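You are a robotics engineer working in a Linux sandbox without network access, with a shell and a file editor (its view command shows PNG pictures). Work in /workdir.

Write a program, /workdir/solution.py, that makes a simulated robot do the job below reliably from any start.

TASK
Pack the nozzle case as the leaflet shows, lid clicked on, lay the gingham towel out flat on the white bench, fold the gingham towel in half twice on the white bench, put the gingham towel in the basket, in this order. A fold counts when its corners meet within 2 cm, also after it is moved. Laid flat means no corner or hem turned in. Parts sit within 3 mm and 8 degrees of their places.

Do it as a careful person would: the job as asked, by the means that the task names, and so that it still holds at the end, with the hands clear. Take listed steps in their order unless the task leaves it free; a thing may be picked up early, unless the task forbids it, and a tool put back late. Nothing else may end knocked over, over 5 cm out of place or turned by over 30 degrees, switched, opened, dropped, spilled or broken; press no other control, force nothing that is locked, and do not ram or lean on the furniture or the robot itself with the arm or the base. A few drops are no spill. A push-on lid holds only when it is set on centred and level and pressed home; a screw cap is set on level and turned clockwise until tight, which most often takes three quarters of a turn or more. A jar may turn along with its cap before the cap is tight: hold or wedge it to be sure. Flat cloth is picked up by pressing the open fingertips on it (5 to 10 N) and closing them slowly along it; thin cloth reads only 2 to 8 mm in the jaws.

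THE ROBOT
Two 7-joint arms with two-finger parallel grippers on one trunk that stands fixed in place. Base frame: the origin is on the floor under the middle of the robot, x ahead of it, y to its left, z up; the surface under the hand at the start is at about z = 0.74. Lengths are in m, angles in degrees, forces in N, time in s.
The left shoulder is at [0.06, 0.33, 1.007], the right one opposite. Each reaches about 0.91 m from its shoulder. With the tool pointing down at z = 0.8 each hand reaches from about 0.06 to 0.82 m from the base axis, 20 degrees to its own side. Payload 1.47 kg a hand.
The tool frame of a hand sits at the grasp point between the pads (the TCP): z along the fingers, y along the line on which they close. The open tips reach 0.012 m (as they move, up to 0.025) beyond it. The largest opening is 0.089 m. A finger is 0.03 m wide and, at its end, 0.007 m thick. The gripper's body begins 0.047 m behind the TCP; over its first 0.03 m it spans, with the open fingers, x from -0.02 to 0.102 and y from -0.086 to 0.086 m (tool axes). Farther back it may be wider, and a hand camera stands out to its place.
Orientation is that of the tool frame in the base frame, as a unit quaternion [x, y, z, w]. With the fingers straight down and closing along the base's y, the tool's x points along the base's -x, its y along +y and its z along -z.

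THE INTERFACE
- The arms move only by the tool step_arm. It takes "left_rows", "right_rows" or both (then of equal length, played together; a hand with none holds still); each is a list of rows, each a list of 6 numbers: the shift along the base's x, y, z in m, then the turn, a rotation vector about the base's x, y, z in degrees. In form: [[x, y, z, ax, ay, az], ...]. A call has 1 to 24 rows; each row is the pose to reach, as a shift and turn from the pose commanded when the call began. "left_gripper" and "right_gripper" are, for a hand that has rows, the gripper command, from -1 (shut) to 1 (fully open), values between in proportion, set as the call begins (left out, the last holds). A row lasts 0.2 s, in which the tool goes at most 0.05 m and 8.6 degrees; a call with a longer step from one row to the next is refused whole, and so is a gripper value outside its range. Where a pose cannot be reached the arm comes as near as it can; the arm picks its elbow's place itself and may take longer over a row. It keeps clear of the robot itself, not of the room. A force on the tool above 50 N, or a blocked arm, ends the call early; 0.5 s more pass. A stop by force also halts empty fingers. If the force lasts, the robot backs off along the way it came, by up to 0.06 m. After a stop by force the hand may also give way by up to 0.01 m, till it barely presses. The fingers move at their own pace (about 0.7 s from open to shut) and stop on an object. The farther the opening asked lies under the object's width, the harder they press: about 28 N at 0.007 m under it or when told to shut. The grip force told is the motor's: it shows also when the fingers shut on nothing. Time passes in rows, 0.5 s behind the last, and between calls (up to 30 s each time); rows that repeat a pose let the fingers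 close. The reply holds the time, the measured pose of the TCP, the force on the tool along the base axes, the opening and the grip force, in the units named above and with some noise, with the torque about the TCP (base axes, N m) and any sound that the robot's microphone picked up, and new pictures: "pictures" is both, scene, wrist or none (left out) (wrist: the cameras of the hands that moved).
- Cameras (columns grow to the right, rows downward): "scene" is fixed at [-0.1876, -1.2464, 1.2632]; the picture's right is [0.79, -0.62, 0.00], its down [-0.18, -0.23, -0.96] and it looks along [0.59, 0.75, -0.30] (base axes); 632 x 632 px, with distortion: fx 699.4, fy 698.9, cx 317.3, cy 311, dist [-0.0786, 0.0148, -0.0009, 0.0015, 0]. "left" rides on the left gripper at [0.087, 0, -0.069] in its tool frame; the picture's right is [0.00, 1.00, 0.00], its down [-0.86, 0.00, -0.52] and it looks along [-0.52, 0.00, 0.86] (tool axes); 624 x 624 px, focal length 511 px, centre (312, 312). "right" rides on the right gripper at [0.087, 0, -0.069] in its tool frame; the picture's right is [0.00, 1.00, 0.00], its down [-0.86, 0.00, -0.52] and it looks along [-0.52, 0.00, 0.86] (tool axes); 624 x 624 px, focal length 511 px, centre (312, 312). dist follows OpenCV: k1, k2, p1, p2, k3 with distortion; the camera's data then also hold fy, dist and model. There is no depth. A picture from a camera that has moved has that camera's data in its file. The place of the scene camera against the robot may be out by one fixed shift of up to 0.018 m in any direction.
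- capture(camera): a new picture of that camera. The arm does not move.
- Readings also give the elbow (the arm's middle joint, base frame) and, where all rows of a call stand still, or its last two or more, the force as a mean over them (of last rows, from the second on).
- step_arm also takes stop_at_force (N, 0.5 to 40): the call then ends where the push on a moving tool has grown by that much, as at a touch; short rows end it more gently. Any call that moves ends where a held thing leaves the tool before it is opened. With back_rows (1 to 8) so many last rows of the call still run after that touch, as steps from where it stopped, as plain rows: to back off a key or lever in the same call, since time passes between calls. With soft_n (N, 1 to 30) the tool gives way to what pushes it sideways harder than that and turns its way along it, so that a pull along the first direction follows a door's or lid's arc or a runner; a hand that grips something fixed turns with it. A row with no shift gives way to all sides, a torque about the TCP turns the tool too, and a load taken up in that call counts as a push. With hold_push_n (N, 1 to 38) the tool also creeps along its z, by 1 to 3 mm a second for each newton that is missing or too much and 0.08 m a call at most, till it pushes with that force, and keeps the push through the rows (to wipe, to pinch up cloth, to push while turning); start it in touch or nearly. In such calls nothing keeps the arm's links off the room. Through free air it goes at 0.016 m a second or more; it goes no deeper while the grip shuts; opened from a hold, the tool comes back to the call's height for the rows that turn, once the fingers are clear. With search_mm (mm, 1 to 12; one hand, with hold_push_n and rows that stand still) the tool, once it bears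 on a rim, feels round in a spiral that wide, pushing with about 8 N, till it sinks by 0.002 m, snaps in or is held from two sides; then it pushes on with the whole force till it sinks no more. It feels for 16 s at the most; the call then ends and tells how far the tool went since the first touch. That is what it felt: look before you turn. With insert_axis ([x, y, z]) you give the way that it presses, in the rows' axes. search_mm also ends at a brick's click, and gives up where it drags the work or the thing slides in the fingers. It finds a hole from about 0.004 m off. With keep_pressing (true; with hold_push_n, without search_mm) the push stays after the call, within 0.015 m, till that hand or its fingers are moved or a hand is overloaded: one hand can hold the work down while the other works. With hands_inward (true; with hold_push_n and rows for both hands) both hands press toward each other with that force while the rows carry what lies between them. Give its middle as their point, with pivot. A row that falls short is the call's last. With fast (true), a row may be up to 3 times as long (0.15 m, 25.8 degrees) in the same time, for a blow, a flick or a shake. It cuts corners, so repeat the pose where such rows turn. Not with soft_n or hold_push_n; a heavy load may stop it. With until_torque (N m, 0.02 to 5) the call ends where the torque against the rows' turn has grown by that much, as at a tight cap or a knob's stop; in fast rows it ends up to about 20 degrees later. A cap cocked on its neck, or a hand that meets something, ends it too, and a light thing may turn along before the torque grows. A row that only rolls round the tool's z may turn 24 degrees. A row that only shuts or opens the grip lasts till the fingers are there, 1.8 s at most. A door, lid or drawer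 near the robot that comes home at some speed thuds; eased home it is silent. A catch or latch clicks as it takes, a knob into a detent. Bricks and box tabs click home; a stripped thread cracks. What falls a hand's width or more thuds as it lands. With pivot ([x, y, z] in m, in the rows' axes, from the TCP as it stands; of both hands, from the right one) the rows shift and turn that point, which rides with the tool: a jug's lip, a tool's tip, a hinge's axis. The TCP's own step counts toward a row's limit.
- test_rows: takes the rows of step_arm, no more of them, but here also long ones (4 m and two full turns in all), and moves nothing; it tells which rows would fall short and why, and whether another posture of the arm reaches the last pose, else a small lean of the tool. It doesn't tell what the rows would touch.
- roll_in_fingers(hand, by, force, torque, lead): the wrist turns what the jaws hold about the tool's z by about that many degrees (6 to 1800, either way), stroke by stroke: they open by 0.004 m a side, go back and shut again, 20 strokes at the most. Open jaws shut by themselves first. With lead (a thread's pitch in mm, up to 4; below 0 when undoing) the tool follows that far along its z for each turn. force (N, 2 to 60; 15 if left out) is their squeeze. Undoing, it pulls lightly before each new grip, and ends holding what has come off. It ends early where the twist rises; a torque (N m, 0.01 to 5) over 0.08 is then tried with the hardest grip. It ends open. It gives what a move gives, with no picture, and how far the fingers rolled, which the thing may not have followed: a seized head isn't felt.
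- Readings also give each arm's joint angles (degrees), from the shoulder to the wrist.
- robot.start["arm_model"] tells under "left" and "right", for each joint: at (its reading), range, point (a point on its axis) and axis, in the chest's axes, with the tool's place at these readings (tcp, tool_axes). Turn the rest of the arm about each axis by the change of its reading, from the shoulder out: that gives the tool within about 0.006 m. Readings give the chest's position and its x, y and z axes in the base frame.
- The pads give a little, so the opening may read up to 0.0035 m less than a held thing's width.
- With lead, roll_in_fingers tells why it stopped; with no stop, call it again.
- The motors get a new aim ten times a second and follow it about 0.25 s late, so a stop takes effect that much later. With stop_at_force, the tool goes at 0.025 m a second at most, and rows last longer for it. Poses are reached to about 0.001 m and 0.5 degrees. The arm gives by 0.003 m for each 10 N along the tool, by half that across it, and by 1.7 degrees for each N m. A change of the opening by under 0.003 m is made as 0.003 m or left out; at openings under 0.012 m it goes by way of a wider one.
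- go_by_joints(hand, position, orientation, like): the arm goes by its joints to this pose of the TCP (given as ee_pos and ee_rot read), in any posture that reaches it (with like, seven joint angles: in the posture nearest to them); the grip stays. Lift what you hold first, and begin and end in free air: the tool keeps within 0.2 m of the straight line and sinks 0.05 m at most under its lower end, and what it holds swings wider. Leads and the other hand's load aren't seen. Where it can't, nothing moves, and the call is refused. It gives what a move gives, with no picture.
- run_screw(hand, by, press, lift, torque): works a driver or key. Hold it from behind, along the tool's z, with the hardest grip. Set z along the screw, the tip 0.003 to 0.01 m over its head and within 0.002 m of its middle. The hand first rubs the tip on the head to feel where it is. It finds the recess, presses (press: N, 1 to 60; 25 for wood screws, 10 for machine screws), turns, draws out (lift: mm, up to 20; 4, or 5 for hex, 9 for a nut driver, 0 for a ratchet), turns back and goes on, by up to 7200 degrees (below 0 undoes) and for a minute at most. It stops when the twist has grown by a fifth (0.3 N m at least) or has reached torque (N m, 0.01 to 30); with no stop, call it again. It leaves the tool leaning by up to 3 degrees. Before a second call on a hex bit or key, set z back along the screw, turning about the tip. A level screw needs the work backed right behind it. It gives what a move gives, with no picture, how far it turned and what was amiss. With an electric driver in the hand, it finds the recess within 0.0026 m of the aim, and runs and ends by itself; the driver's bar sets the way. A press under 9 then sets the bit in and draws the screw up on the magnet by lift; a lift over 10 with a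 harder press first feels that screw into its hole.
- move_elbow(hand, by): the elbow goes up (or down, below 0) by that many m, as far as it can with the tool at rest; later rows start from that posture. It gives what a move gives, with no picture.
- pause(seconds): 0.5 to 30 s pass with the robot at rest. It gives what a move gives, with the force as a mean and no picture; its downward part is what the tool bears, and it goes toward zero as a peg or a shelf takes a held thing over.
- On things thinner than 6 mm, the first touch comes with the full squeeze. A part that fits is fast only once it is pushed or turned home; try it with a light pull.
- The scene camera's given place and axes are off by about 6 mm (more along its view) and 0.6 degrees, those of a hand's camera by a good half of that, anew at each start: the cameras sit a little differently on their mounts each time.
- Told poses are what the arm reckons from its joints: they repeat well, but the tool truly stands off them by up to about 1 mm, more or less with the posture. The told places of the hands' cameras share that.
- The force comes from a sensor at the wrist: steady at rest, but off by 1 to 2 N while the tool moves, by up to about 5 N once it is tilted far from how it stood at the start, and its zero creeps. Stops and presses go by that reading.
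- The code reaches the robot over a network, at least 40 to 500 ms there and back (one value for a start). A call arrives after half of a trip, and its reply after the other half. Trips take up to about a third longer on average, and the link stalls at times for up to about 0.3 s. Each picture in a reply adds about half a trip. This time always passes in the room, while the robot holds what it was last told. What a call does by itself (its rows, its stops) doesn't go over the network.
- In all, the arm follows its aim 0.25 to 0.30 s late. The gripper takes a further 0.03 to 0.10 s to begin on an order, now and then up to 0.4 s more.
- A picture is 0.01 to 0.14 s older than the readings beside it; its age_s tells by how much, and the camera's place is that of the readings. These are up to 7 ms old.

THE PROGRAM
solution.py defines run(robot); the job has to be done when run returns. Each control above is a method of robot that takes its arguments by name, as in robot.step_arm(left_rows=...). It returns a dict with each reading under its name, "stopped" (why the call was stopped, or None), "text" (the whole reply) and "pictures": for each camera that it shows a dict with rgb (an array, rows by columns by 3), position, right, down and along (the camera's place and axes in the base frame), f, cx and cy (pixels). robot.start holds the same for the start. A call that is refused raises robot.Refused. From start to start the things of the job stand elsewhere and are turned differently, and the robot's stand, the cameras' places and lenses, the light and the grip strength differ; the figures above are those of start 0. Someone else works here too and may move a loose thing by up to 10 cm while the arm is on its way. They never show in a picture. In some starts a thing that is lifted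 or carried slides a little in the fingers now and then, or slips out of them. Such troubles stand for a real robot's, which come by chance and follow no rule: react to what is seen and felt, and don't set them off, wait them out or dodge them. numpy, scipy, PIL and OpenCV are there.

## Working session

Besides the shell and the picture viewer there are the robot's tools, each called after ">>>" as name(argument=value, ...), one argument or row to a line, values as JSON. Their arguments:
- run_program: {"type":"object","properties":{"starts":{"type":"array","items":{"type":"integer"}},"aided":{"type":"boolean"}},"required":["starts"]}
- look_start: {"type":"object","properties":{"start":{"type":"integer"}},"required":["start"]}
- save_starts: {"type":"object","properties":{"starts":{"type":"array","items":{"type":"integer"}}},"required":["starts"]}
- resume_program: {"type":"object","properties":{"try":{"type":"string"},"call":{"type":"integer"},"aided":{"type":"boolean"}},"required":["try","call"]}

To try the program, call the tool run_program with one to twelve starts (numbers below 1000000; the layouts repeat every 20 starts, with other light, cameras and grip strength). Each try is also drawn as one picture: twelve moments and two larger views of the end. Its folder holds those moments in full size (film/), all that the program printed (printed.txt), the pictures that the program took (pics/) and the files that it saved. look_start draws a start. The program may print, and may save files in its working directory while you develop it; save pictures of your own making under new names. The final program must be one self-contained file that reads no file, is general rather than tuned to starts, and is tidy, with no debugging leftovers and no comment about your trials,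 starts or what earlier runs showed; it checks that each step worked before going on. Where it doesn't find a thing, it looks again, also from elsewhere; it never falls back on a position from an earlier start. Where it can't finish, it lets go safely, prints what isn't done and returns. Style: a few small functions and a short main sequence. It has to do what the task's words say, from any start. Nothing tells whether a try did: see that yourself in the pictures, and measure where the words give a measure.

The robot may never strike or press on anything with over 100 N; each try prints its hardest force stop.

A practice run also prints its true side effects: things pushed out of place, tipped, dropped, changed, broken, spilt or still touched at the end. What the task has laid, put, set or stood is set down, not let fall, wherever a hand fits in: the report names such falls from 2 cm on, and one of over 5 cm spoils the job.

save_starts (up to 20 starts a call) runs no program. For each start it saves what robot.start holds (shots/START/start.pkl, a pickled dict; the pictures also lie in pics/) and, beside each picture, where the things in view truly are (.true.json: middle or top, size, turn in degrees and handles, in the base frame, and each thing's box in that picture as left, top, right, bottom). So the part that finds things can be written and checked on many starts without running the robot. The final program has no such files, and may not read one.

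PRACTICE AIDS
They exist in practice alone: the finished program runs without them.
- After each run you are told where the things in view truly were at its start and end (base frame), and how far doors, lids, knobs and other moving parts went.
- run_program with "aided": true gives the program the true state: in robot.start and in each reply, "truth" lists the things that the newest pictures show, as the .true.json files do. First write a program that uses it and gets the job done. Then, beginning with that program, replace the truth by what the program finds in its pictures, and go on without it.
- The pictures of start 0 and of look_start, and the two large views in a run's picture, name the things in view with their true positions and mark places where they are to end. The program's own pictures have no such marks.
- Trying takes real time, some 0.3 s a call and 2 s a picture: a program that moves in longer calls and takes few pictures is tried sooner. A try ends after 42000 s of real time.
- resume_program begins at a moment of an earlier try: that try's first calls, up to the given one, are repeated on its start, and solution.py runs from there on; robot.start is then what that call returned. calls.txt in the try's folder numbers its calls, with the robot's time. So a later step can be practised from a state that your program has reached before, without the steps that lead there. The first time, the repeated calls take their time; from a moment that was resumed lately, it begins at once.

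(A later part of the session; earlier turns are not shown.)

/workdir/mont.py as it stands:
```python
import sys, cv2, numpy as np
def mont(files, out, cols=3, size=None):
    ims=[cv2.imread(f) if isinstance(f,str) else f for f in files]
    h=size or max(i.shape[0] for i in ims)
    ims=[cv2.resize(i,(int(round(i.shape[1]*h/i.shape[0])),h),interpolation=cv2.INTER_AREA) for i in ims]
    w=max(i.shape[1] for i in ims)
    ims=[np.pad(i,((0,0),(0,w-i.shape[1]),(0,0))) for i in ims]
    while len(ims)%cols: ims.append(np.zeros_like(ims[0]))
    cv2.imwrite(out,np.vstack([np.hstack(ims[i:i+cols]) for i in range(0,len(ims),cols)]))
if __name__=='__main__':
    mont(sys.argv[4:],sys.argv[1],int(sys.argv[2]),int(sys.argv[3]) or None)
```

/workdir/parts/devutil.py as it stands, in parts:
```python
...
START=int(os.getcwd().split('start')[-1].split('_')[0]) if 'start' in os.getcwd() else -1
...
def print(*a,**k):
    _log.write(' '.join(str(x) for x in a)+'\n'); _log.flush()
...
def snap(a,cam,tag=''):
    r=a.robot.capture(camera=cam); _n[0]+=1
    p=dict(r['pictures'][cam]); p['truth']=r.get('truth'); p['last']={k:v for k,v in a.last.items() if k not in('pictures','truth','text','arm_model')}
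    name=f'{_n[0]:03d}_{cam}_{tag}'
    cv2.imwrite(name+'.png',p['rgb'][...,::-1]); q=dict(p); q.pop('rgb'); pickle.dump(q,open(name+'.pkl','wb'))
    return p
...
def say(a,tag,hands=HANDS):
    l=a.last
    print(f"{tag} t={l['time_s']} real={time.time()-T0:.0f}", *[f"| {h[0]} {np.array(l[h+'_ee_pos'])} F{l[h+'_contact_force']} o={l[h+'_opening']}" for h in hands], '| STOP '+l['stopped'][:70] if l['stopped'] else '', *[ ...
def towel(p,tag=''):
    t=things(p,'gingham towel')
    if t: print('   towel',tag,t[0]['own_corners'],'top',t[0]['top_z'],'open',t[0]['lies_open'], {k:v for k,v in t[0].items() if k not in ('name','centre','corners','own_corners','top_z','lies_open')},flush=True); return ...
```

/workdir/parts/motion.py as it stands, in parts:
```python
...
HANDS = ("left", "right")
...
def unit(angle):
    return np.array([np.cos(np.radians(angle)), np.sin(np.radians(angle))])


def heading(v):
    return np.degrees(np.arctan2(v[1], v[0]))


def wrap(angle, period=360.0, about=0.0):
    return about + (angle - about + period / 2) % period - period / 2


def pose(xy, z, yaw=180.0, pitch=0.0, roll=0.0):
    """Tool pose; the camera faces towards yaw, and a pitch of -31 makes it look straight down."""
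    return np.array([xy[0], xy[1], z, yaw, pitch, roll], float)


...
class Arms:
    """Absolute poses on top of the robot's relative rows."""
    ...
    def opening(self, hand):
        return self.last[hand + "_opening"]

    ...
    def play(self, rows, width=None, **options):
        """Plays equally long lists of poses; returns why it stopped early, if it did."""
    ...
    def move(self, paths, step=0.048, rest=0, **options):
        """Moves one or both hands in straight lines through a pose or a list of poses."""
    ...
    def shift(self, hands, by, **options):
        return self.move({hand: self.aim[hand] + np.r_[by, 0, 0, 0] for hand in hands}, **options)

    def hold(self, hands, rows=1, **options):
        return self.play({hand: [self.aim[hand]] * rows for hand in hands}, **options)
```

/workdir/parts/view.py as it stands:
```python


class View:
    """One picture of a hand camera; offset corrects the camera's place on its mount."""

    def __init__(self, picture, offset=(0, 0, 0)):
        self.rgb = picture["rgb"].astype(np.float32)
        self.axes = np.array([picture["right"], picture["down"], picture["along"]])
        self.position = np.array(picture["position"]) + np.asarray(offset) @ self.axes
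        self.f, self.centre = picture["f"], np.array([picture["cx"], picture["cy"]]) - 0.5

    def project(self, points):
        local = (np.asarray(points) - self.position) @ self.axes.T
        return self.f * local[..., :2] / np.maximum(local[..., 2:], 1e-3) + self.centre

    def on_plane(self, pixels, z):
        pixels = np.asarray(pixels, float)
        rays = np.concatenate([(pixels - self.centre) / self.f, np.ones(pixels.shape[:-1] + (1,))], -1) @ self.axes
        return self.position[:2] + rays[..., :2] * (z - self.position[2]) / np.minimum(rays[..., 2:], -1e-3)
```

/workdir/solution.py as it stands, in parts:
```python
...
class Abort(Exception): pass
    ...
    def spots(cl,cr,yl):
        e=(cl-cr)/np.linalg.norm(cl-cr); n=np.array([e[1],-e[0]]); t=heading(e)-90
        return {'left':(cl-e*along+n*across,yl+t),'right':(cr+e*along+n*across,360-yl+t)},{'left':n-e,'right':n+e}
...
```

View /workdir/v/a.png

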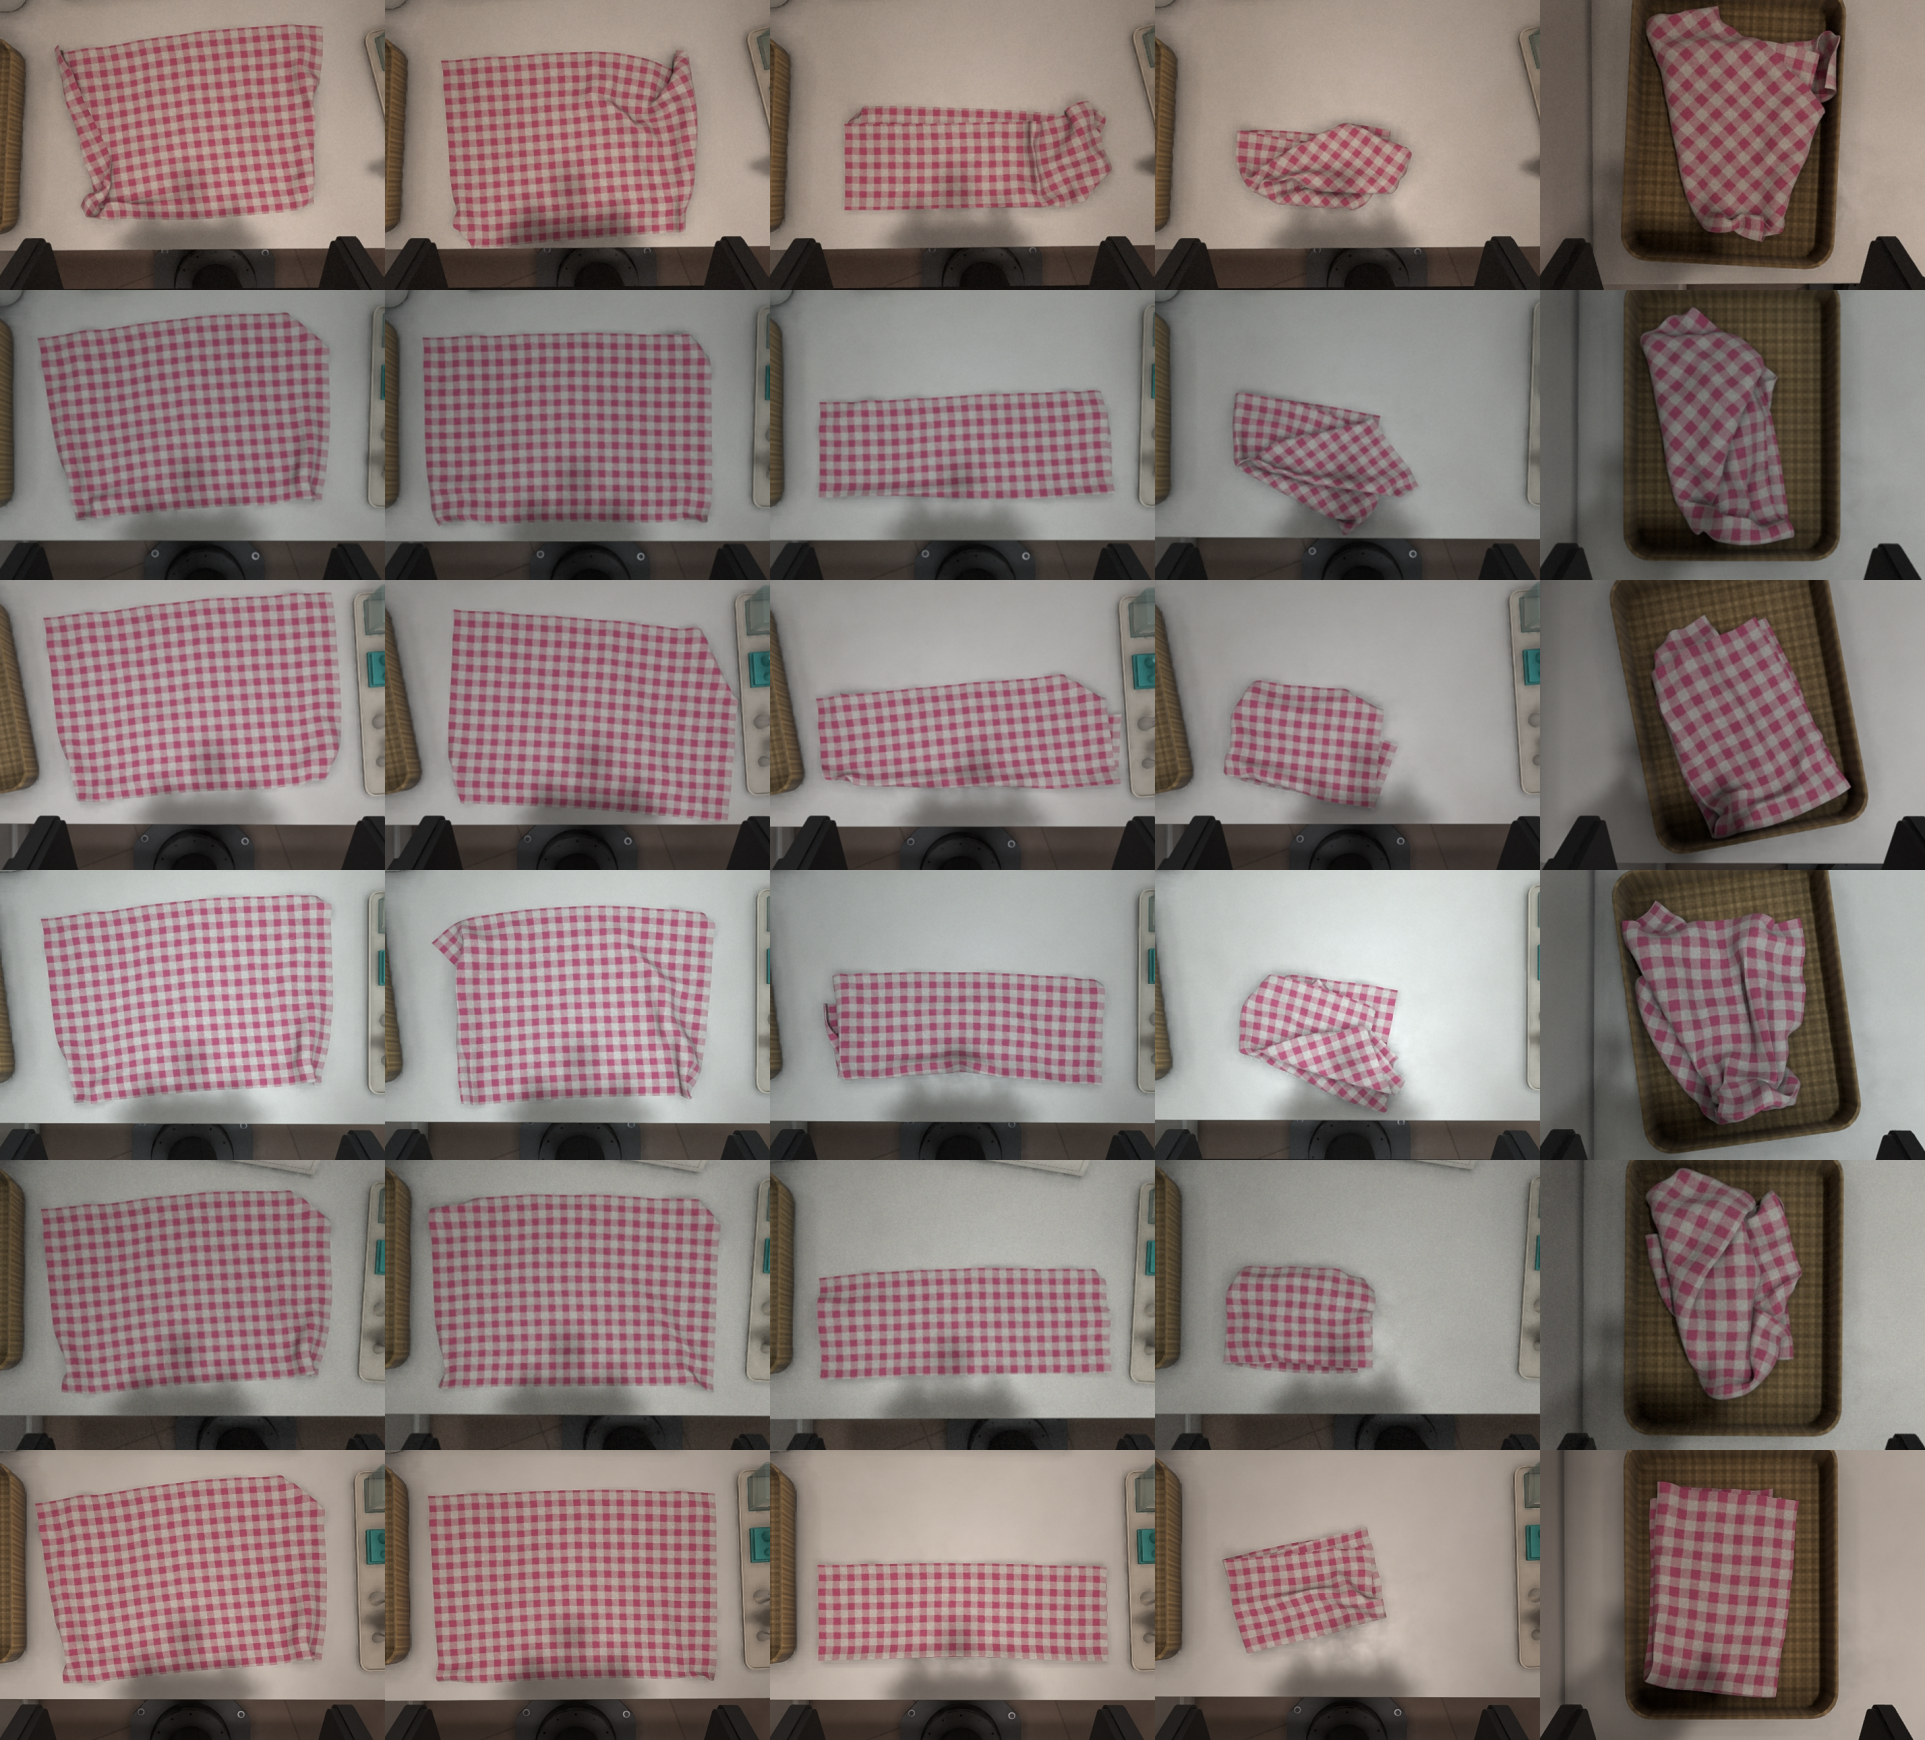

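```bash
cd /workdir && cat > crop.py <<'E'
import cv2,pickle,numpy as np,glob
def crop(f,m=25,size=380):
    p=pickle.load(open(f[:-4]+'.pkl','rb')); im=cv2.imread(f)
    b=im.astype(float); r=(b[...,2]-b[...,1])/(b.sum(2)+30)
    k=cv2.morphologyEx(((r>0.09)&(b[...,0]>b[...,1]*0.95)).astype(np.uint8),cv2.MORPH_CLOSE,np.ones((9,9)))
    n,l,st,_=cv2.connectedComponentsWithStats(k)
    if n<2: return np.zeros((size,size,3),np.uint8)
    x,y,w,h,_=st[1+np.argmax(st[1:,4])]; s=max(w,h)+2*m
    out=cv2.getRectSubPix(im,(int(s),int(s)),(x+w/2,y+h/2))
    out=np.clip(out*(200/np.percentile(out,97)),0,255).astype(np.uint8)
    return cv2.resize(out,(size,size),interpolation=cv2.INTER_CUBIC)
E
python3 - <<'E'
import glob
from crop import crop
from mont import mont
ims=[]
for s in (201,202,206,209):
    fs=sorted(glob.glob(f'runs/007_start{s}/*_scene_*.png'))
    ims+=[crop(f) for f in fs if any(t in f for t in('taut','hang','lifted'))]
mont(ims,'v/a.png',5,380)
E
grep -A2 "^taut" runs/007_start20[169]/log.txt | grep towel | cut -c1-170
```

```text
runs/007_start201/log.txt-   towel  [[0.696, 0.261, 0.831], [0.634, -0.157, 0.792], [0.604, -0.124, 1.061], [0.6, 0.218, 1.082]] top 1.098 open 0.12 {}
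runs/007_start201/log.txt-   towel  [[0.608, 0.294, 0.786], [0.598, -0.158, 0.795], [0.605, -0.159, 1.09], [0.59, 0.265, 1.079]] top 1.095 open 0.09 {}
runs/007_start206/log.txt-   towel  [[0.622, 0.395, 0.813], [0.568, -0.037, 0.795], [0.556, -0.005, 1.061], [0.554, 0.342, 1.083]] top 1.098 open 0.11 {}
runs/007_start206/log.txt-   towel  [[0.553, 0.431, 0.813], [0.527, -0.028, 0.77], [0.546, -0.049, 1.082], [0.545, 0.392, 1.075]] top 1.087 open 0.14 {}
runs/007_start209/log.txt-   towel  [[0.713, 0.2, 0.828], [0.618, -0.194, 0.795], [0.604, -0.169, 1.065], [0.599, 0.169, 1.082]] top 1.098 open 0.11 {}
runs/007_start209/log.txt-   towel  [[0.611, 0.231, 0.787], [0.612, -0.229, 0.798], [0.604, -0.226, 1.093], [0.604, 0.232, 1.072]] top 1.093 open 0.08 {}
```

View /workdir/v/a.png

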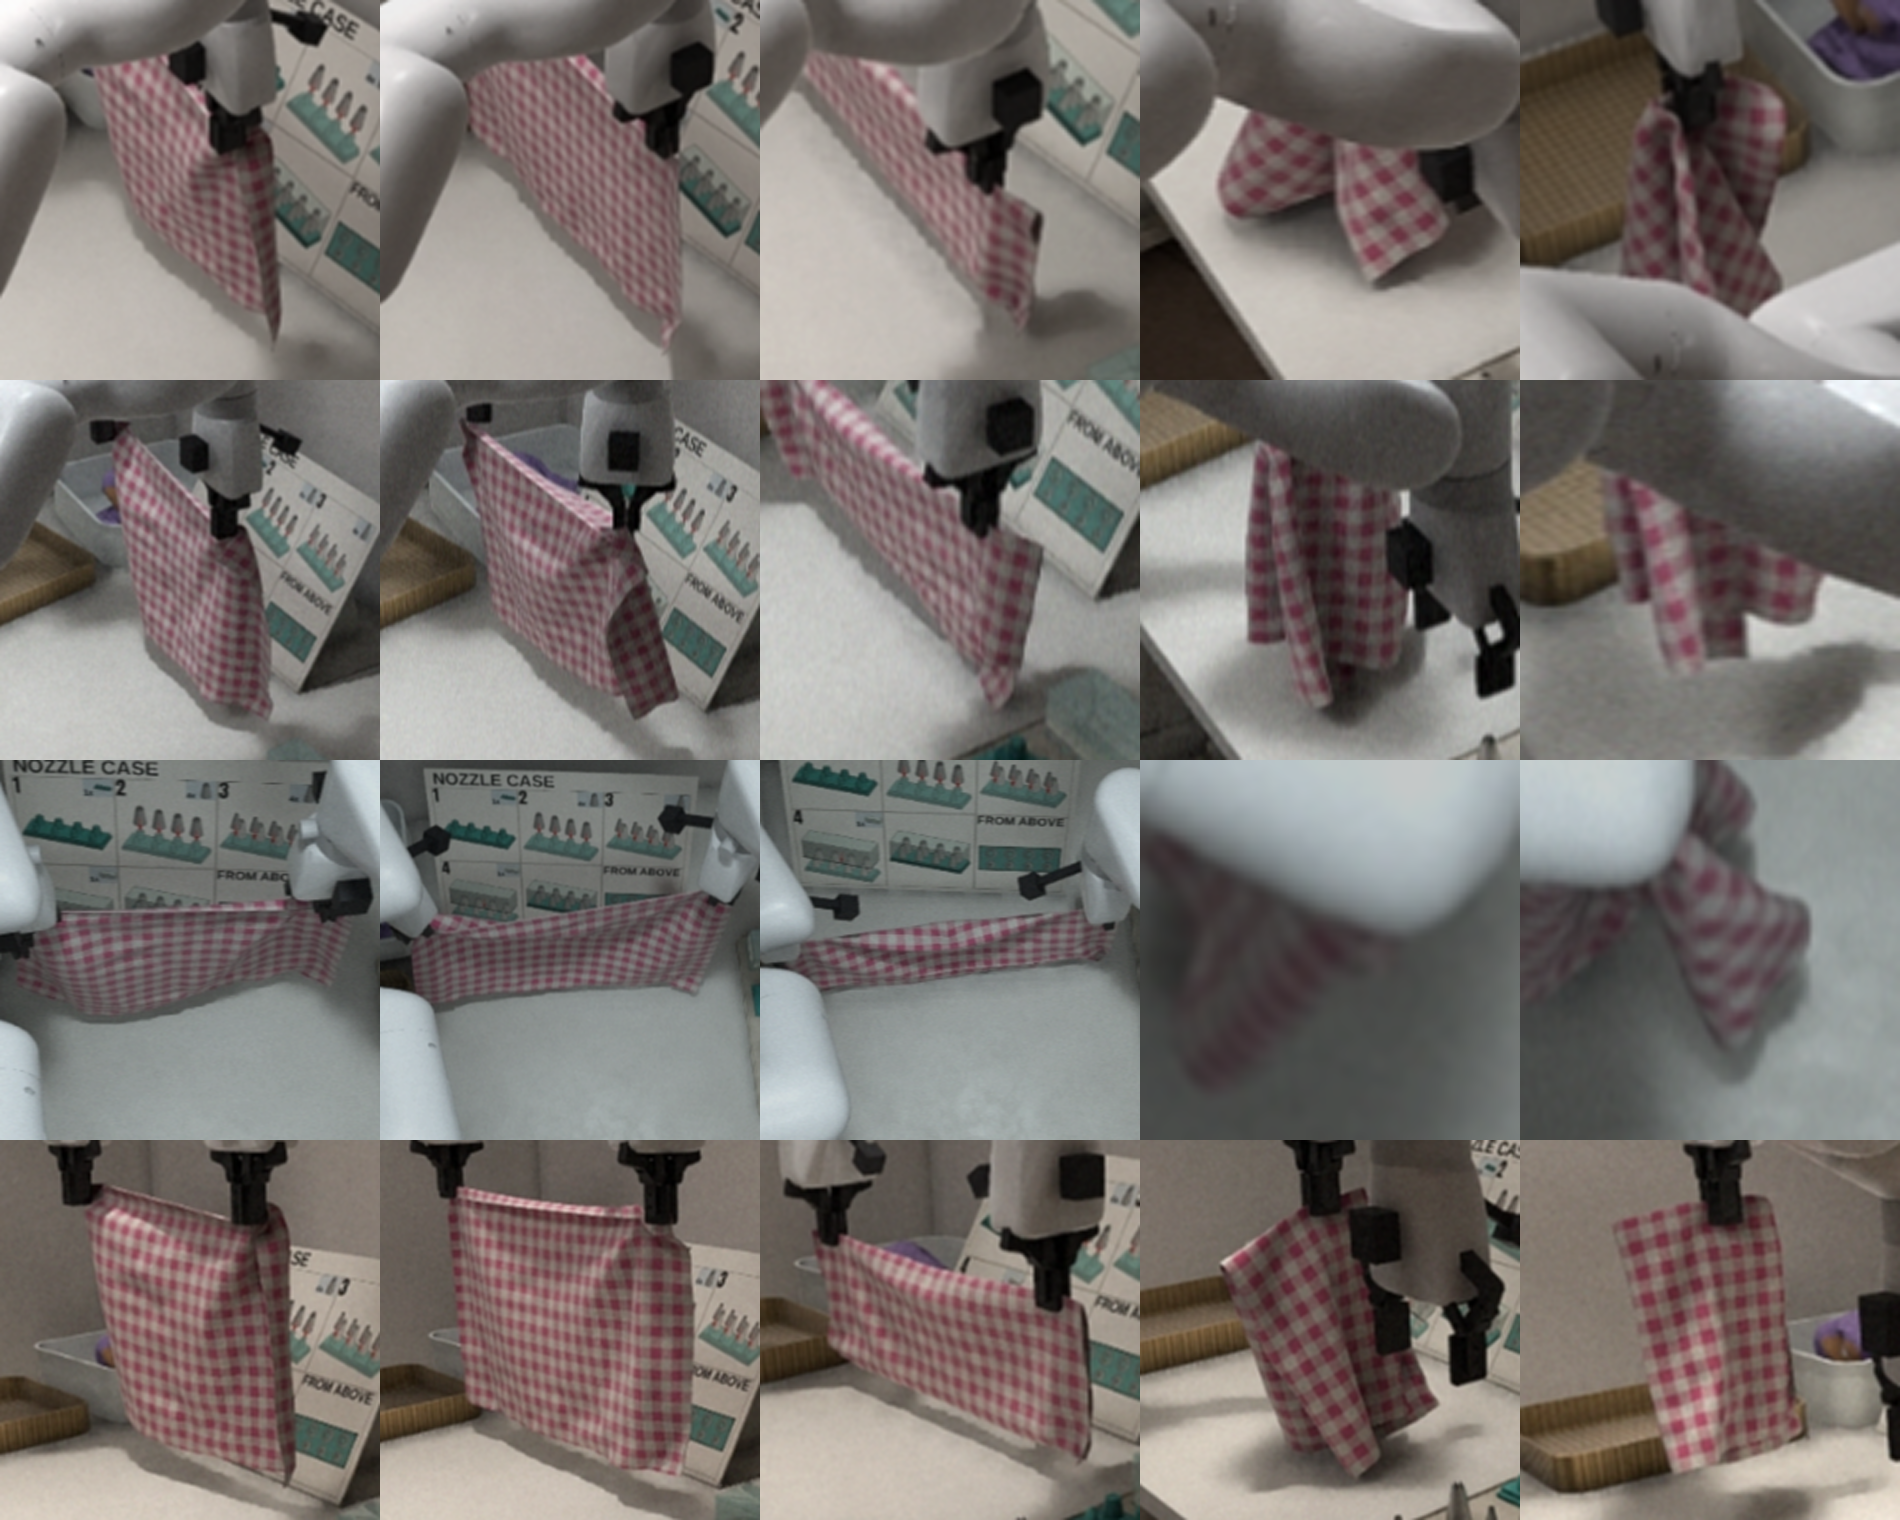

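```bash
cd /workdir && grep -n "taut\|laid\|top\|shut" runs/007_start201/log.txt | cut -c1-40 | tr '\n' ';'; echo; awk '{printf "%s:%s%s ", $1,$2,substr($4,1,1)}' runs/007_start201/calls.txt; cat > exp7.py <<'E'
exec(open('/workdir/parts/motion.py').read()); exec(open('/workdir/parts/devutil.py').read())
def run(robot):
    a=Arms(robot); say(a,'begin')
    def see(tag):
        C=towel(snap(a,'scene',tag),tag); print('  edges',[round(np.linalg.norm(C[i]-C[(i+1)%4])*1000) for i in range(4)], 'diag',round(np.linalg.norm(C[1]-C[3])*1000),round(np.linalg.norm(C[0]-C[2])*1000)); snap(a,'right',tag)
    see('t0'); robot.pause(seconds=2); see('t2'); robot.pause(seconds=3); see('t5')
    a.shift(HANDS,(-0.1,0,0.07),step=0.02)
    see('moved')
    for k in range(2):
        rows={h:[a.aim[h]+[0,0,dz,0,0,0] for dz in (-0.09,0,-0.09,0,0)] for h in HANDS}
        print(a.play(rows,fast=True)); robot.pause(seconds=1); see('vshake')
    for k in range(2):
        rows={h:[a.aim[h]+[dx,0,0,0,0,0] for dx in (-0.09,0,-0.09,0,0)] for h in HANDS}
        print(a.play(rows,fast=True)); robot.pause(seconds=2); see('hshake')
    say(a,'end')
E
cp exp7.py solution.py
```

```text
1:top t=6.6 real=21 | l [0.366  0.0494 1;2:   towel start [[0.491, 0.047, 0.741],;3:shut t=13.5 real=83 | l [0.4722 0.1874;5:taut t=19.0 real=160 | l [0.6042 0.216;6:   towel  [[0.696, 0.261, 0.831], [0.6;9:laid t=24.5 real=236 | l [0.3559 0.214;11:top t=31.7 real=329 | l [0.3662 0.049;12:   towel flat1 [[0.628, 0.302, 0.742];13:shut t=39.4 real=420 | l [0.3442 0.21;15:taut t=44.3 real=487 | l [0.6043 0.24;16:   towel  [[0.608, 0.294, 0.786], [0.;19:laid t=50.0 real=561 | l [0.348  0.24;21:top t=58.2 real=618 | l [0.366  0.049;22:   towel flat2 [[0.632, 0.302, 0.742];23:shut t=70.4 real=715 | l [0.4772 0.25;25:   towel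  [[0.607, 0.283, 0.77], [0.6;26:laid1 t=76.0 real=783 | l [0.3743 0.2;27:   towel  [[0.516, 0.286, 0.742], [0.;28:top t=81.8 real=816 | l [0.3643 0.050;29:   towel fold1 [[0.523, 0.282, 0.742];30:shut t=90.0 real=876 | l [0.4487 0.04;32:   towel  [[0.506, -0.062, 0.759], [0;33:laid2 t=96.6 real=939 | l [0.4447 0.2;34:   towel  [[0.497, -0.002, 0.741], [0;35:top t=102.4 real=970 | l [0.3644 0.05;36:   towel fold2 [[0.497, -0.002, 0.741;37:shut t=109.5 real=1018 | l [0.4464 0.;38:shut t=117.9 real=1106 | l [0.4488 0.;40:   towel  [[0.489, 0.133, 0.834], [0.;42:   towel  [[0.581, 0.437, 0.756], [0.;43:   towel end [[0.584, 0.438, 0.754], ;
1:5.5s 2:6.6s 3:6.8c 4:9.3s 5:10.4s 6:11.7s 7:13.5s 8:16.1s 9:19.0s 10:19.1c 11:21.2s 12:24.5s 13:25.4s 14:26.5s 15:27.9s 16:29.0s 17:31.7s 18:31.8c 19:35.1s 20:36.2s 21:37.5s 22:39.4s 23:42.3s 24:44.3s 25:44.4c 26:46.5s 27:50.0s 28:50.9s 29:52.0s 30:53.6s 31:54.7s 32:58.2s 33:58.3c 34:61.8s 35:62.9s 36:64.2s 37:70.4s 38:73.3s 39:73.4c 40:76.0s 41:76.1c 42:77.2s 43:78.3s 44:81.8s 45:81.9c 46:85.0s 47:86.1s 48:87.4s 49:90.0s 50:93.3s 51:93.4c 52:96.6s 53:96.7c 54:98.7s 55:99.7s 56:102.4s 57:102.5c 58:105.1s 59:106.1s 60:107.4s 61:109.5s 62:111.6s 63:112.5s 64:113.5s 65:114.4s 66:115.7s 67:117.9s 68:120.8s 69:120.9c 70:125.3s 71:127.8s 72:127.9c 73:129.0s 74:130.1s 75:133.6s 76:133.7c 
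```

>>> resume_program(
  try="007_start201",
  call=24,
  aided=true,
)

```text
start 201: the program ran to its end; ended at 72 s after 27 calls; force stops 0; side effects: nz towel is still touched; picture: runs/008_start201/film.png
truly, at the start (base frame, m): nozzle case middle [0.554, -0.339, 0.76], turned -91.0 degrees; large piping nozzle middle [0.471, -0.272, 0.764], turned -91.0 degrees; large piping nozzle middle [0.405, -0.314, 0.764], turned -91.0 degrees; large piping nozzle middle [0.469, -0.358, 0.764], turned -91.0 degrees; large piping nozzle middle [0.402, -0.4, 0.764], turned -91.0 degrees; small piping nozzle middle [0.406, -0.271, 0.759], turned -91.0 degrees; small piping nozzle middle [0.47, -0.315, 0.759], turned -91.0 degrees; small piping nozzle middle [0.404, -0.357, 0.759], turned -91.0 degrees; small piping nozzle middle [0.467, -0.401, 0.759], turned -91.0 degrees; nozzle case lid middle [0.639, -0.341, 0.769], turned -91.0 degrees; gingham towel middle [0.504, 0.023, 0.762], its own corners [[0.491, 0.047, 0.741], [0.573, -0.1, 0.745], [0.424, -0.082, 0.741], [0.467, 0.193, 0.761]], 21% lying open; white bench top [0.646, 0.045, 0.74], turned -90.0 degrees; basket top [0.504, 0.457, 0.745], turned -90.0 degrees; draining tray middle [0.514, -0.338, 0.744], turned -91.0 degrees; basket middle [0.504, 0.457, 0.762], turned -90.0 degrees; nozzle leaflet middle [0.842, 0.038, 0.873], turned -80.0 degrees
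truly, at the end (base frame, m): nozzle case middle [0.554, -0.339, 0.76], turned -91.0 degrees; large piping nozzle middle [0.471, -0.272, 0.764], turned -91.0 degrees; large piping nozzle middle [0.405, -0.314, 0.764], turned -91.0 degrees; large piping nozzle middle [0.469, -0.358, 0.764], turned -91.0 degrees; large piping nozzle middle [0.402, -0.4, 0.764], turned -91.0 degrees; small piping nozzle middle [0.406, -0.271, 0.759], turned -91.0 degrees; small piping nozzle middle [0.47, -0.315, 0.759], turned -91.0 degrees; small piping nozzle middle [0.404, -0.357, 0.759], turned -91.0 degrees; small piping nozzle middle [0.467, -0.401, 0.759], turned -91.0 degrees; nozzle case lid middle [0.639, -0.341, 0.769], turned -91.0 degrees; gingham towel middle [0.51, 0.06, 1.012], its own corners [[0.504, 0.295, 0.857], [0.496, -0.166, 0.862], [0.505, -0.159, 1.16], [0.49, 0.264, 1.15]], 7% lying open; white bench top [0.646, 0.045, 0.74], turned -90.0 degrees
```

```bash
cd /workdir && cut -c1-150 runs/008_start201/log.txt; python3 - <<'E'
import glob,cv2
from crop import crop
from mont import mont
fs=sorted(glob.glob(f'runs/008_start201/*_scene_*.png')); gs=sorted(glob.glob(f'runs/008_start201/*_right_*.png'))
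mont([crop(fs[i]) for i in (0,2,5,7)]+[gs[i] for i in (0,2,5,7)],'v/a.png',4,380)
E
```

```text
begin t=44.3 real=337 | l [0.6043 0.2453 1.0971] F[0.1, -1.5, 0.0] o=0.0025 | r [ 0.6039 -0.1468  1.0969] F[-0.1, 1.4, -0.5] o=0.0025 | STOP stopped i
   towel t0 [[0.608, 0.294, 0.786], [0.598, -0.158, 0.795], [0.605, -0.159, 1.09], [0.59, 0.265, 1.079]] top 1.095 open 0.09 {}
  edges [452, 295, 424, 295] diag 510 546
   towel t2 [[0.604, 0.295, 0.787], [0.589, -0.158, 0.795], [0.605, -0.159, 1.09], [0.59, 0.264, 1.08]] top 1.096 open 0.08 {}
  edges [453, 295, 423, 295] diag 509 546
   towel t5 [[0.604, 0.295, 0.787], [0.589, -0.158, 0.795], [0.605, -0.159, 1.09], [0.59, 0.264, 1.08]] top 1.096 open 0.08 {}
  edges [453, 295, 423, 295] diag 509 546
   towel moved [[0.495, 0.295, 0.857], [0.491, -0.161, 0.864], [0.505, -0.159, 1.16], [0.489, 0.264, 1.15]] top 1.165 open 0.07 {}
  edges [456, 296, 423, 295] diag 512 546
None
   towel vshake [[0.502, 0.294, 0.856], [0.492, -0.163, 0.863], [0.505, -0.159, 1.16], [0.489, 0.264, 1.15]] top 1.165 open 0.07 {}
  edges [457, 297, 423, 296] diag 514 546
None
   towel vshake [[0.501, 0.294, 0.857], [0.49, -0.162, 0.863], [0.504, -0.159, 1.16], [0.489, 0.264, 1.151]] top 1.166 open 0.07 {}
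  edges [456, 297, 423, 296] diag 514 545
None
   towel hshake [[0.503, 0.295, 0.857], [0.496, -0.166, 0.861], [0.505, -0.159, 1.16], [0.49, 0.264, 1.15]] top 1.165 open 0.07 {}
  edges [461, 299, 423, 295] diag 518 546
None
   towel hshake [[0.497, 0.295, 0.857], [0.491, -0.165, 0.862], [0.505, -0.159, 1.16], [0.49, 0.264, 1.151]] top 1.165 open 0.07 {}
  edges [460, 298, 423, 296] diag 517 546
end t=68.7 real=581 | l [0.5044 0.2444 1.1665] F[-0.5, -1.9, 0.1] o=0.0025 | r [ 0.5032 -0.1463  1.1653] F[-0.5, 1.4, -1.0] o=0.0025 
```

View /workdir/v/a.png

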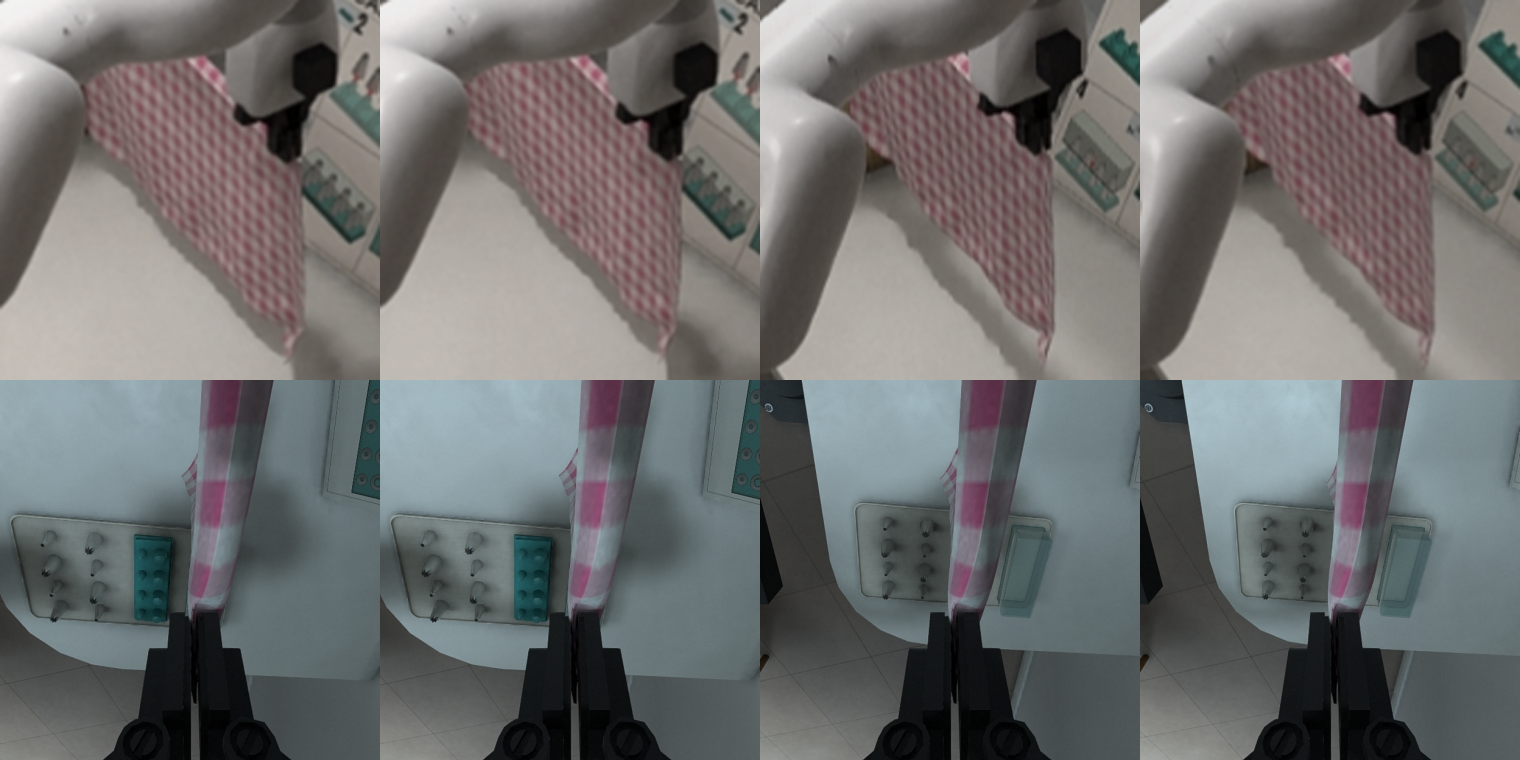

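```bash
cd /workdir
python3 - <<'E'
import cv2,glob,pickle,numpy as np
from mont import mont
exec(open('parts/view.py').read())
ims=[]
for s in (201,205,209,208,210):
    f=glob.glob(f'runs/007_start{s}/*_left_flat2.png')[0]; p=pickle.load(open(f[:-4]+'.pkl','rb')); p['rgb']=cv2.imread(f); V=View(p)
    C=np.array([t for t in p['truth'] if t['name']=='gingham towel'][0]['own_corners']); print(s,C[2:,2])
    for i in (3,2):
        c=V.project(C[i]); im=cv2.resize(cv2.getRectSubPix(p['rgb'],(100,100),(c[0]+(20 if i==3 else -20),c[1]-20)),(380,380),interpolation=cv2.INTER_CUBIC)
        ims.append(np.clip(im*(220/np.percentile(im,98)),0,255).astype(np.uint8))
mont(ims[::2]+ims[1::2],'v/a.png',5,300)
st=pickle.load(open('shots/0/start.pkl','rb')); print([j['range'] for j in st['arm_model']['left']['joints']] if 'joints' in st['arm_model']['left'] else st['arm_model']['left'])
E
```

```text
201 [0.761 0.741]
205 [0.754 0.741]
209 [0.763 0.741]
208 [0.747 0.741]
210 [0.747 0.741]
{'at': [25.41, 5.12, 12.35, 92.57, -1.15, 82.45, -142.18], 'range': [[-175.0, 175.0], [-116.0, 118.0], [-175.0, 175.0], [-3.0, 181.0], [-175.0, 175.0], [-95.0, 178.0], [-175.0, 175.0]], 'point': [[0.06, 0.33, 0.0], [0.06, 0.33, 0.0], [0.0836, 0.3188, 0.2918], [0.1249, 0.2867, 0.2873], [0.402, 0.0733, 0.3189], [0.402, 0.0733, 0.3189], [0.462, 0.0267, 0.2219]], 'axis': [[0.0, 0.0, -1.0], [0.4291, 0.9033, 0.0], [-0.0806, 0.0383, -0.996], [0.6115, 0.791, -0.0191], [-0.7827, 0.6083, 0.1318], [0.6137, 0.7895, 0.0009], [-0.0003, -0.0009, 1.0]], 'slides': [False, False, False, False, False, False, False], 'tcp': [0.4621, 0.0269, 0.0721], 'tool_axes': [[-1.0, 0.0006, -0.0003], [0.0006, 1.0, 0.0009], [0.0003, 0.0009, -1.0]]}
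```

View /workdir/v/a.png

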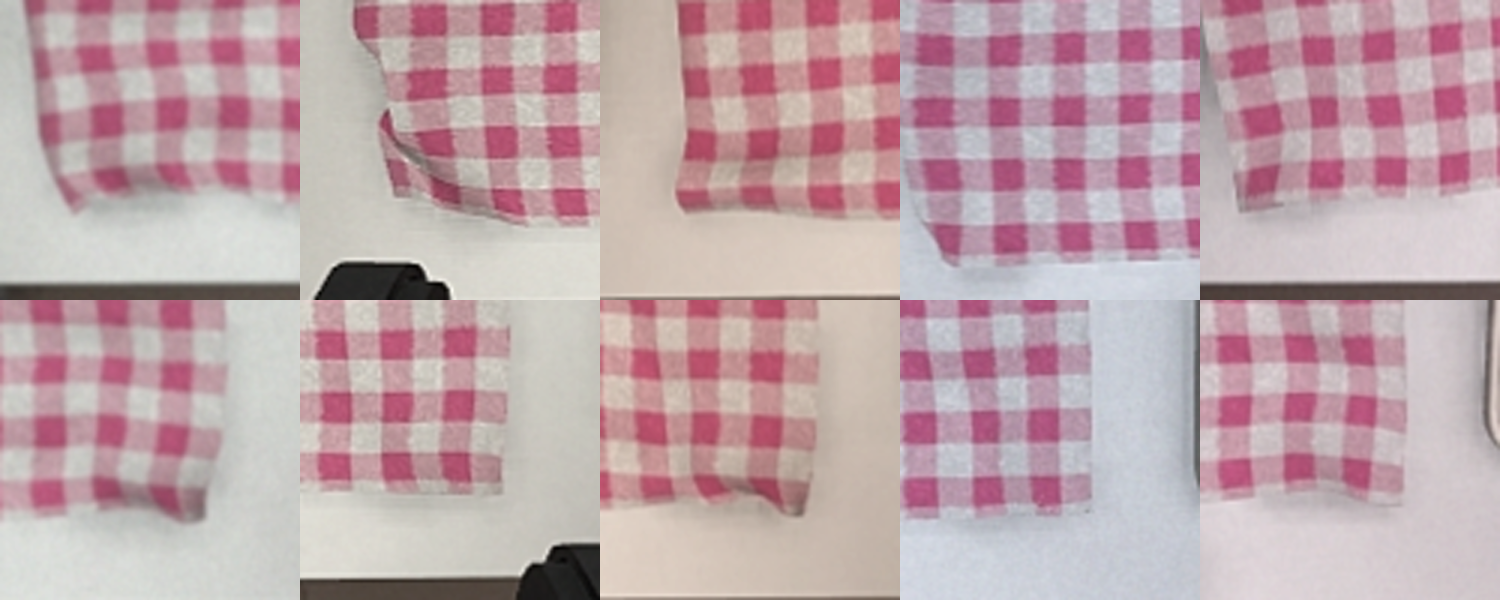

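```bash
cd /workdir && grep -n "^top" runs/007_start209/log.txt | cut -c1-20 | tr '\n' ';'; echo; awk '{printf "%s:%s%s ", $1,$2,substr($4,1,1)}' runs/007_start209/calls.txt; cat > parts/exputil.py <<'E'
exec(open('/workdir/parts/motion.py').read()); exec(open('/workdir/parts/devutil.py').read())
LAY=pickle.load(open('/workdir/layouts.pkl','rb'))[START%20]
RUN=int(os.getcwd().split('/')[-1].split('_')[0])
front=LAY['front']; yc=(LAY['tray']+LAY['basket'])/2
L=('left',)
class Abort(Exception): pass
def mv(a,paths,**k):
    r=a.move(paths,**k)
    if r and 'changed by' not in r: say(a,'ABORT '+r[:160]); raise Abort()
def pinch(a,spots,width,push=6,need=0.0008,inward=None):
    H=tuple(spots)
    mv(a,{h:[p+[0,0,0.06,0,0,0]] for h,p in spots.items()},width=width)
    for k in range(3):
        mv(a,{h:spots[h]+np.r_[k*0.006*inward[h] if inward else [0,0],0,0,0,0] for h in H})
        a.hold(H,rows=3,hold_push_n=push)
        for w in np.arange(width-0.012,0.0115,-0.012): a.hold(H,rows=1,hold_push_n=push,width=w)
        a.hold(H,rows=2,hold_push_n=push,width=0); say(a,'shut')
        H=tuple(h for h in H if a.opening(h)<need)
        if not H or k==2: return not H
        a.hold(H,width=width); width+=0.01; a.shift(H,(0,0,0.025)); a.hold(H,width=width)
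def top(a,tag):
    mv(a,{'left':pose((front+0.06,yc),1.196,180,-31),'right':pose((front+0.12,yc-0.33),0.92,180)},rest=1,width=0.089); say(a,'top'); p=snap(a,'left',tag); return towel(p,tag)
def carry(a,p,y,e):
    pinch(a,{'left':pose(p,0.772,y)},0.048,need=0.003,inward={'left':-e})
    mv(a,{'left':[pose(p,0.79,y),pose(p-e*0.09,0.92,y),pose(p-e*0.1,1.06,y)]},step=0.035); say(a,'lifted'); towel(snap(a,'scene','lifted'))
    B=LAY['B']; b=np.array(B.get('top',B.get('centre'))[:2]); u=unit(B['yaw']+90); y=wrap(B['yaw']+180,180,y)
    mv(a,{'left':[pose(b+u*0.12,1.06,y),pose(b+u*0.135,1.005,y)]},step=0.03,rest=2)
    mv(a,{'left':[pose(b+u*0.09,0.965,y),pose(b-u*0.08,0.81,y),pose(b-u*0.105,0.78,y)]},step=0.04); say(a,'inbasket'); towel(snap(a,'scene','in'))
    a.hold(L,width=0.03); a.shift(L,(0,0,0.08))
    mv(a,{'left':pose(b-[0.1,0],1.05,180,-31)},width=0.089,rest=1); towel(snap(a,'left','end'),'end')
def run(robot):
    a=Arms(robot)
    try: body(a)
    except Abort: pass
    say(a,'end')
E
cat > exp9.py <<'E'
exec(open('/workdir/parts/exputil.py').read())
def fold2(a,two):
    C=towel(snap(a,'left','fold1'),'fold1')
    Lc=(C[0,:2]+C[3,:2])/2; Rc=(C[1,:2]+C[2,:2])/2; e=(Lc-Rc)/np.linalg.norm(Lc-Rc); n=np.array([e[1],-e[0]]); y=heading(e)+90
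    p=(Lc+Rc)/2-n*0.075
    if not two:
        pinch(a,{'left':pose(p,0.769,y)},0.048,need=0.003)
        mv(a,{'left':[a.aim['left']+[0,0,0.02,0,0,0],pose(p,0.97,y),pose(p-e*0.11,1.02,y)]},step=0.035,rest=2); say(a,'hang2'); towel(snap(a,'scene','hang2'))
        mv(a,{'left':[pose(p-e*0.04,0.97,y),pose(p+e*0.14,0.795,y),pose(p+e*0.18,0.774,y)]},step=0.04); say(a,'laid2'); towel(snap(a,'scene','laid2'))
        a.hold(L,width=0.03); a.shift(L,(0,0,0.06))
    else:
        def both(c,z,d=0.056): return {'left':pose(c+n*d,z,y,15),'right':pose(c-n*d,z,y+180,15)}
        mv(a,{'left':pose(p+n*0.1+e*0.1,0.95,y,15),'right':pose(p-n*0.06-e*0.2,0.9,y+180,15)})
        pinch(a,both(p,0.772),0.048,need=0.003)
        path=[both(p,0.79),both(p,0.97),both(p-e*0.11,1.025)]
        mv(a,{h:[q[h] for q in path] for h in HANDS},step=0.035,rest=2); say(a,'hang2'); towel(snap(a,'scene','hang2'))
        path=[both(p-e*0.04,0.97),both(p+e*0.14,0.795),both(p+e*0.18,0.777)]
        mv(a,{h:[q[h] for q in path] for h in HANDS},step=0.04); say(a,'laid2'); towel(snap(a,'scene','laid2'))
        a.hold(HANDS,width=0.03); a.shift(HANDS,(0,0,0.06)); a.shift(('right',),(0,-0.2,0.04))
    top(a,'fold2')
    carry(a,p+e*0.17,y,e)
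def fling(a):
    Y={h:a.aim[h][3] for h in HANDS}; w=a.aim['left'][1]-a.aim['right'][1]-0.006
    def both(x,z): return {'left':pose((front+x,yc+w/2),z,Y['left']),'right':pose((front+x,yc-w/2),z,Y['right'])}
    mv(a,both(0.22,1.11),rest=2)
    path=[both(0.36,1.11),both(0.38,1.09),both(0.27,1.0),both(0.18,0.89),both(0.10,0.81),both(0.06,0.785)]
    a.aim={h:a.aim[h] for h in HANDS}
    print(a.play({h:[q[h] for q in path] for h in HANDS},fast=True)); say(a,'flung'); towel(snap(a,'scene','flung'))
    mv(a,both(0.042,0.772)); a.hold(HANDS,width=0.035); a.shift(HANDS,(0,0,0.06))
    C=top(a,'flat2')
    e=C[3,:2]-C[2,:2]; e/=np.linalg.norm(e); n=np.array([e[1],-e[0]]); y=heading(e)+90
    s={'left':C[3,:2]-e*0.08+n*0.014,'right':C[2,:2]+e*0.08+n*0.014}
    mv(a,{h:[pose(s[h],0.83,y),pose(s[h],0.769,y)] for h in HANDS},width=0); a.hold(HANDS,rows=4,hold_push_n=3)
    a.move({h:a.aim[h]+np.r_[e*0.10*k,0,0,0,0] for h,k in(('left',1),('right',-1))},step=0.012,hold_push_n=3); say(a,'wiped'); a.shift(HANDS,(0,0,0.06))
    C=top(a,'flat3')
def body(a):
    if START==209: fold2(a,RUN%2)
    else: fling(a)
E
cp exp9.py solution.py
```

```text
1:top t=6.8 real=23 ;10:top t=30.9 real=3;19:top t=57.6 real=5;26:top t=82.3 real=7;33:top t=107.0 real=;
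1:5.7s 2:6.8s 3:7.0c 4:9.7s 5:11.0s 6:12.3s 7:14.2s 8:16.8s 9:19.7s 10:19.9c 11:22.1s 12:25.5s 13:26.8s 14:27.9s 15:30.9s 16:31.1c 17:34.8s 18:36.1s 19:37.4s 20:39.4s 21:42.3s 22:44.4s 23:44.6c 24:46.8s 25:50.2s 26:52.9s 27:54.0s 28:57.6s 29:57.8c 30:61.2s 31:62.4s 32:63.7s 33:70.1s 34:73.0s 35:73.2c 36:75.9s 37:76.1c 38:77.5s 39:78.8s 40:82.3s 41:82.5c 42:85.1s 43:86.3s 44:87.6s 45:93.9s 46:97.3s 47:97.5c 48:100.7s 49:101.0c 50:103.0s 51:104.2s 52:107.0s 53:107.2c 54:110.0s 55:111.1s 56:112.5s 57:118.8s 58:121.8s 59:121.9c 60:126.2s 61:128.7s 62:128.9c 63:130.3s 64:131.5s 65:135.0s 66:135.2c 
```

```bash
cd /workdir && sed -i 's/print(a.play({h:\[q\[h\] for q in path\]/print(a.play({h:[leaned(h,q[h]) for q in path]/' exp9.py && grep -c leaned exp9.py && cp exp9.py solution.py
```

```text
1
```

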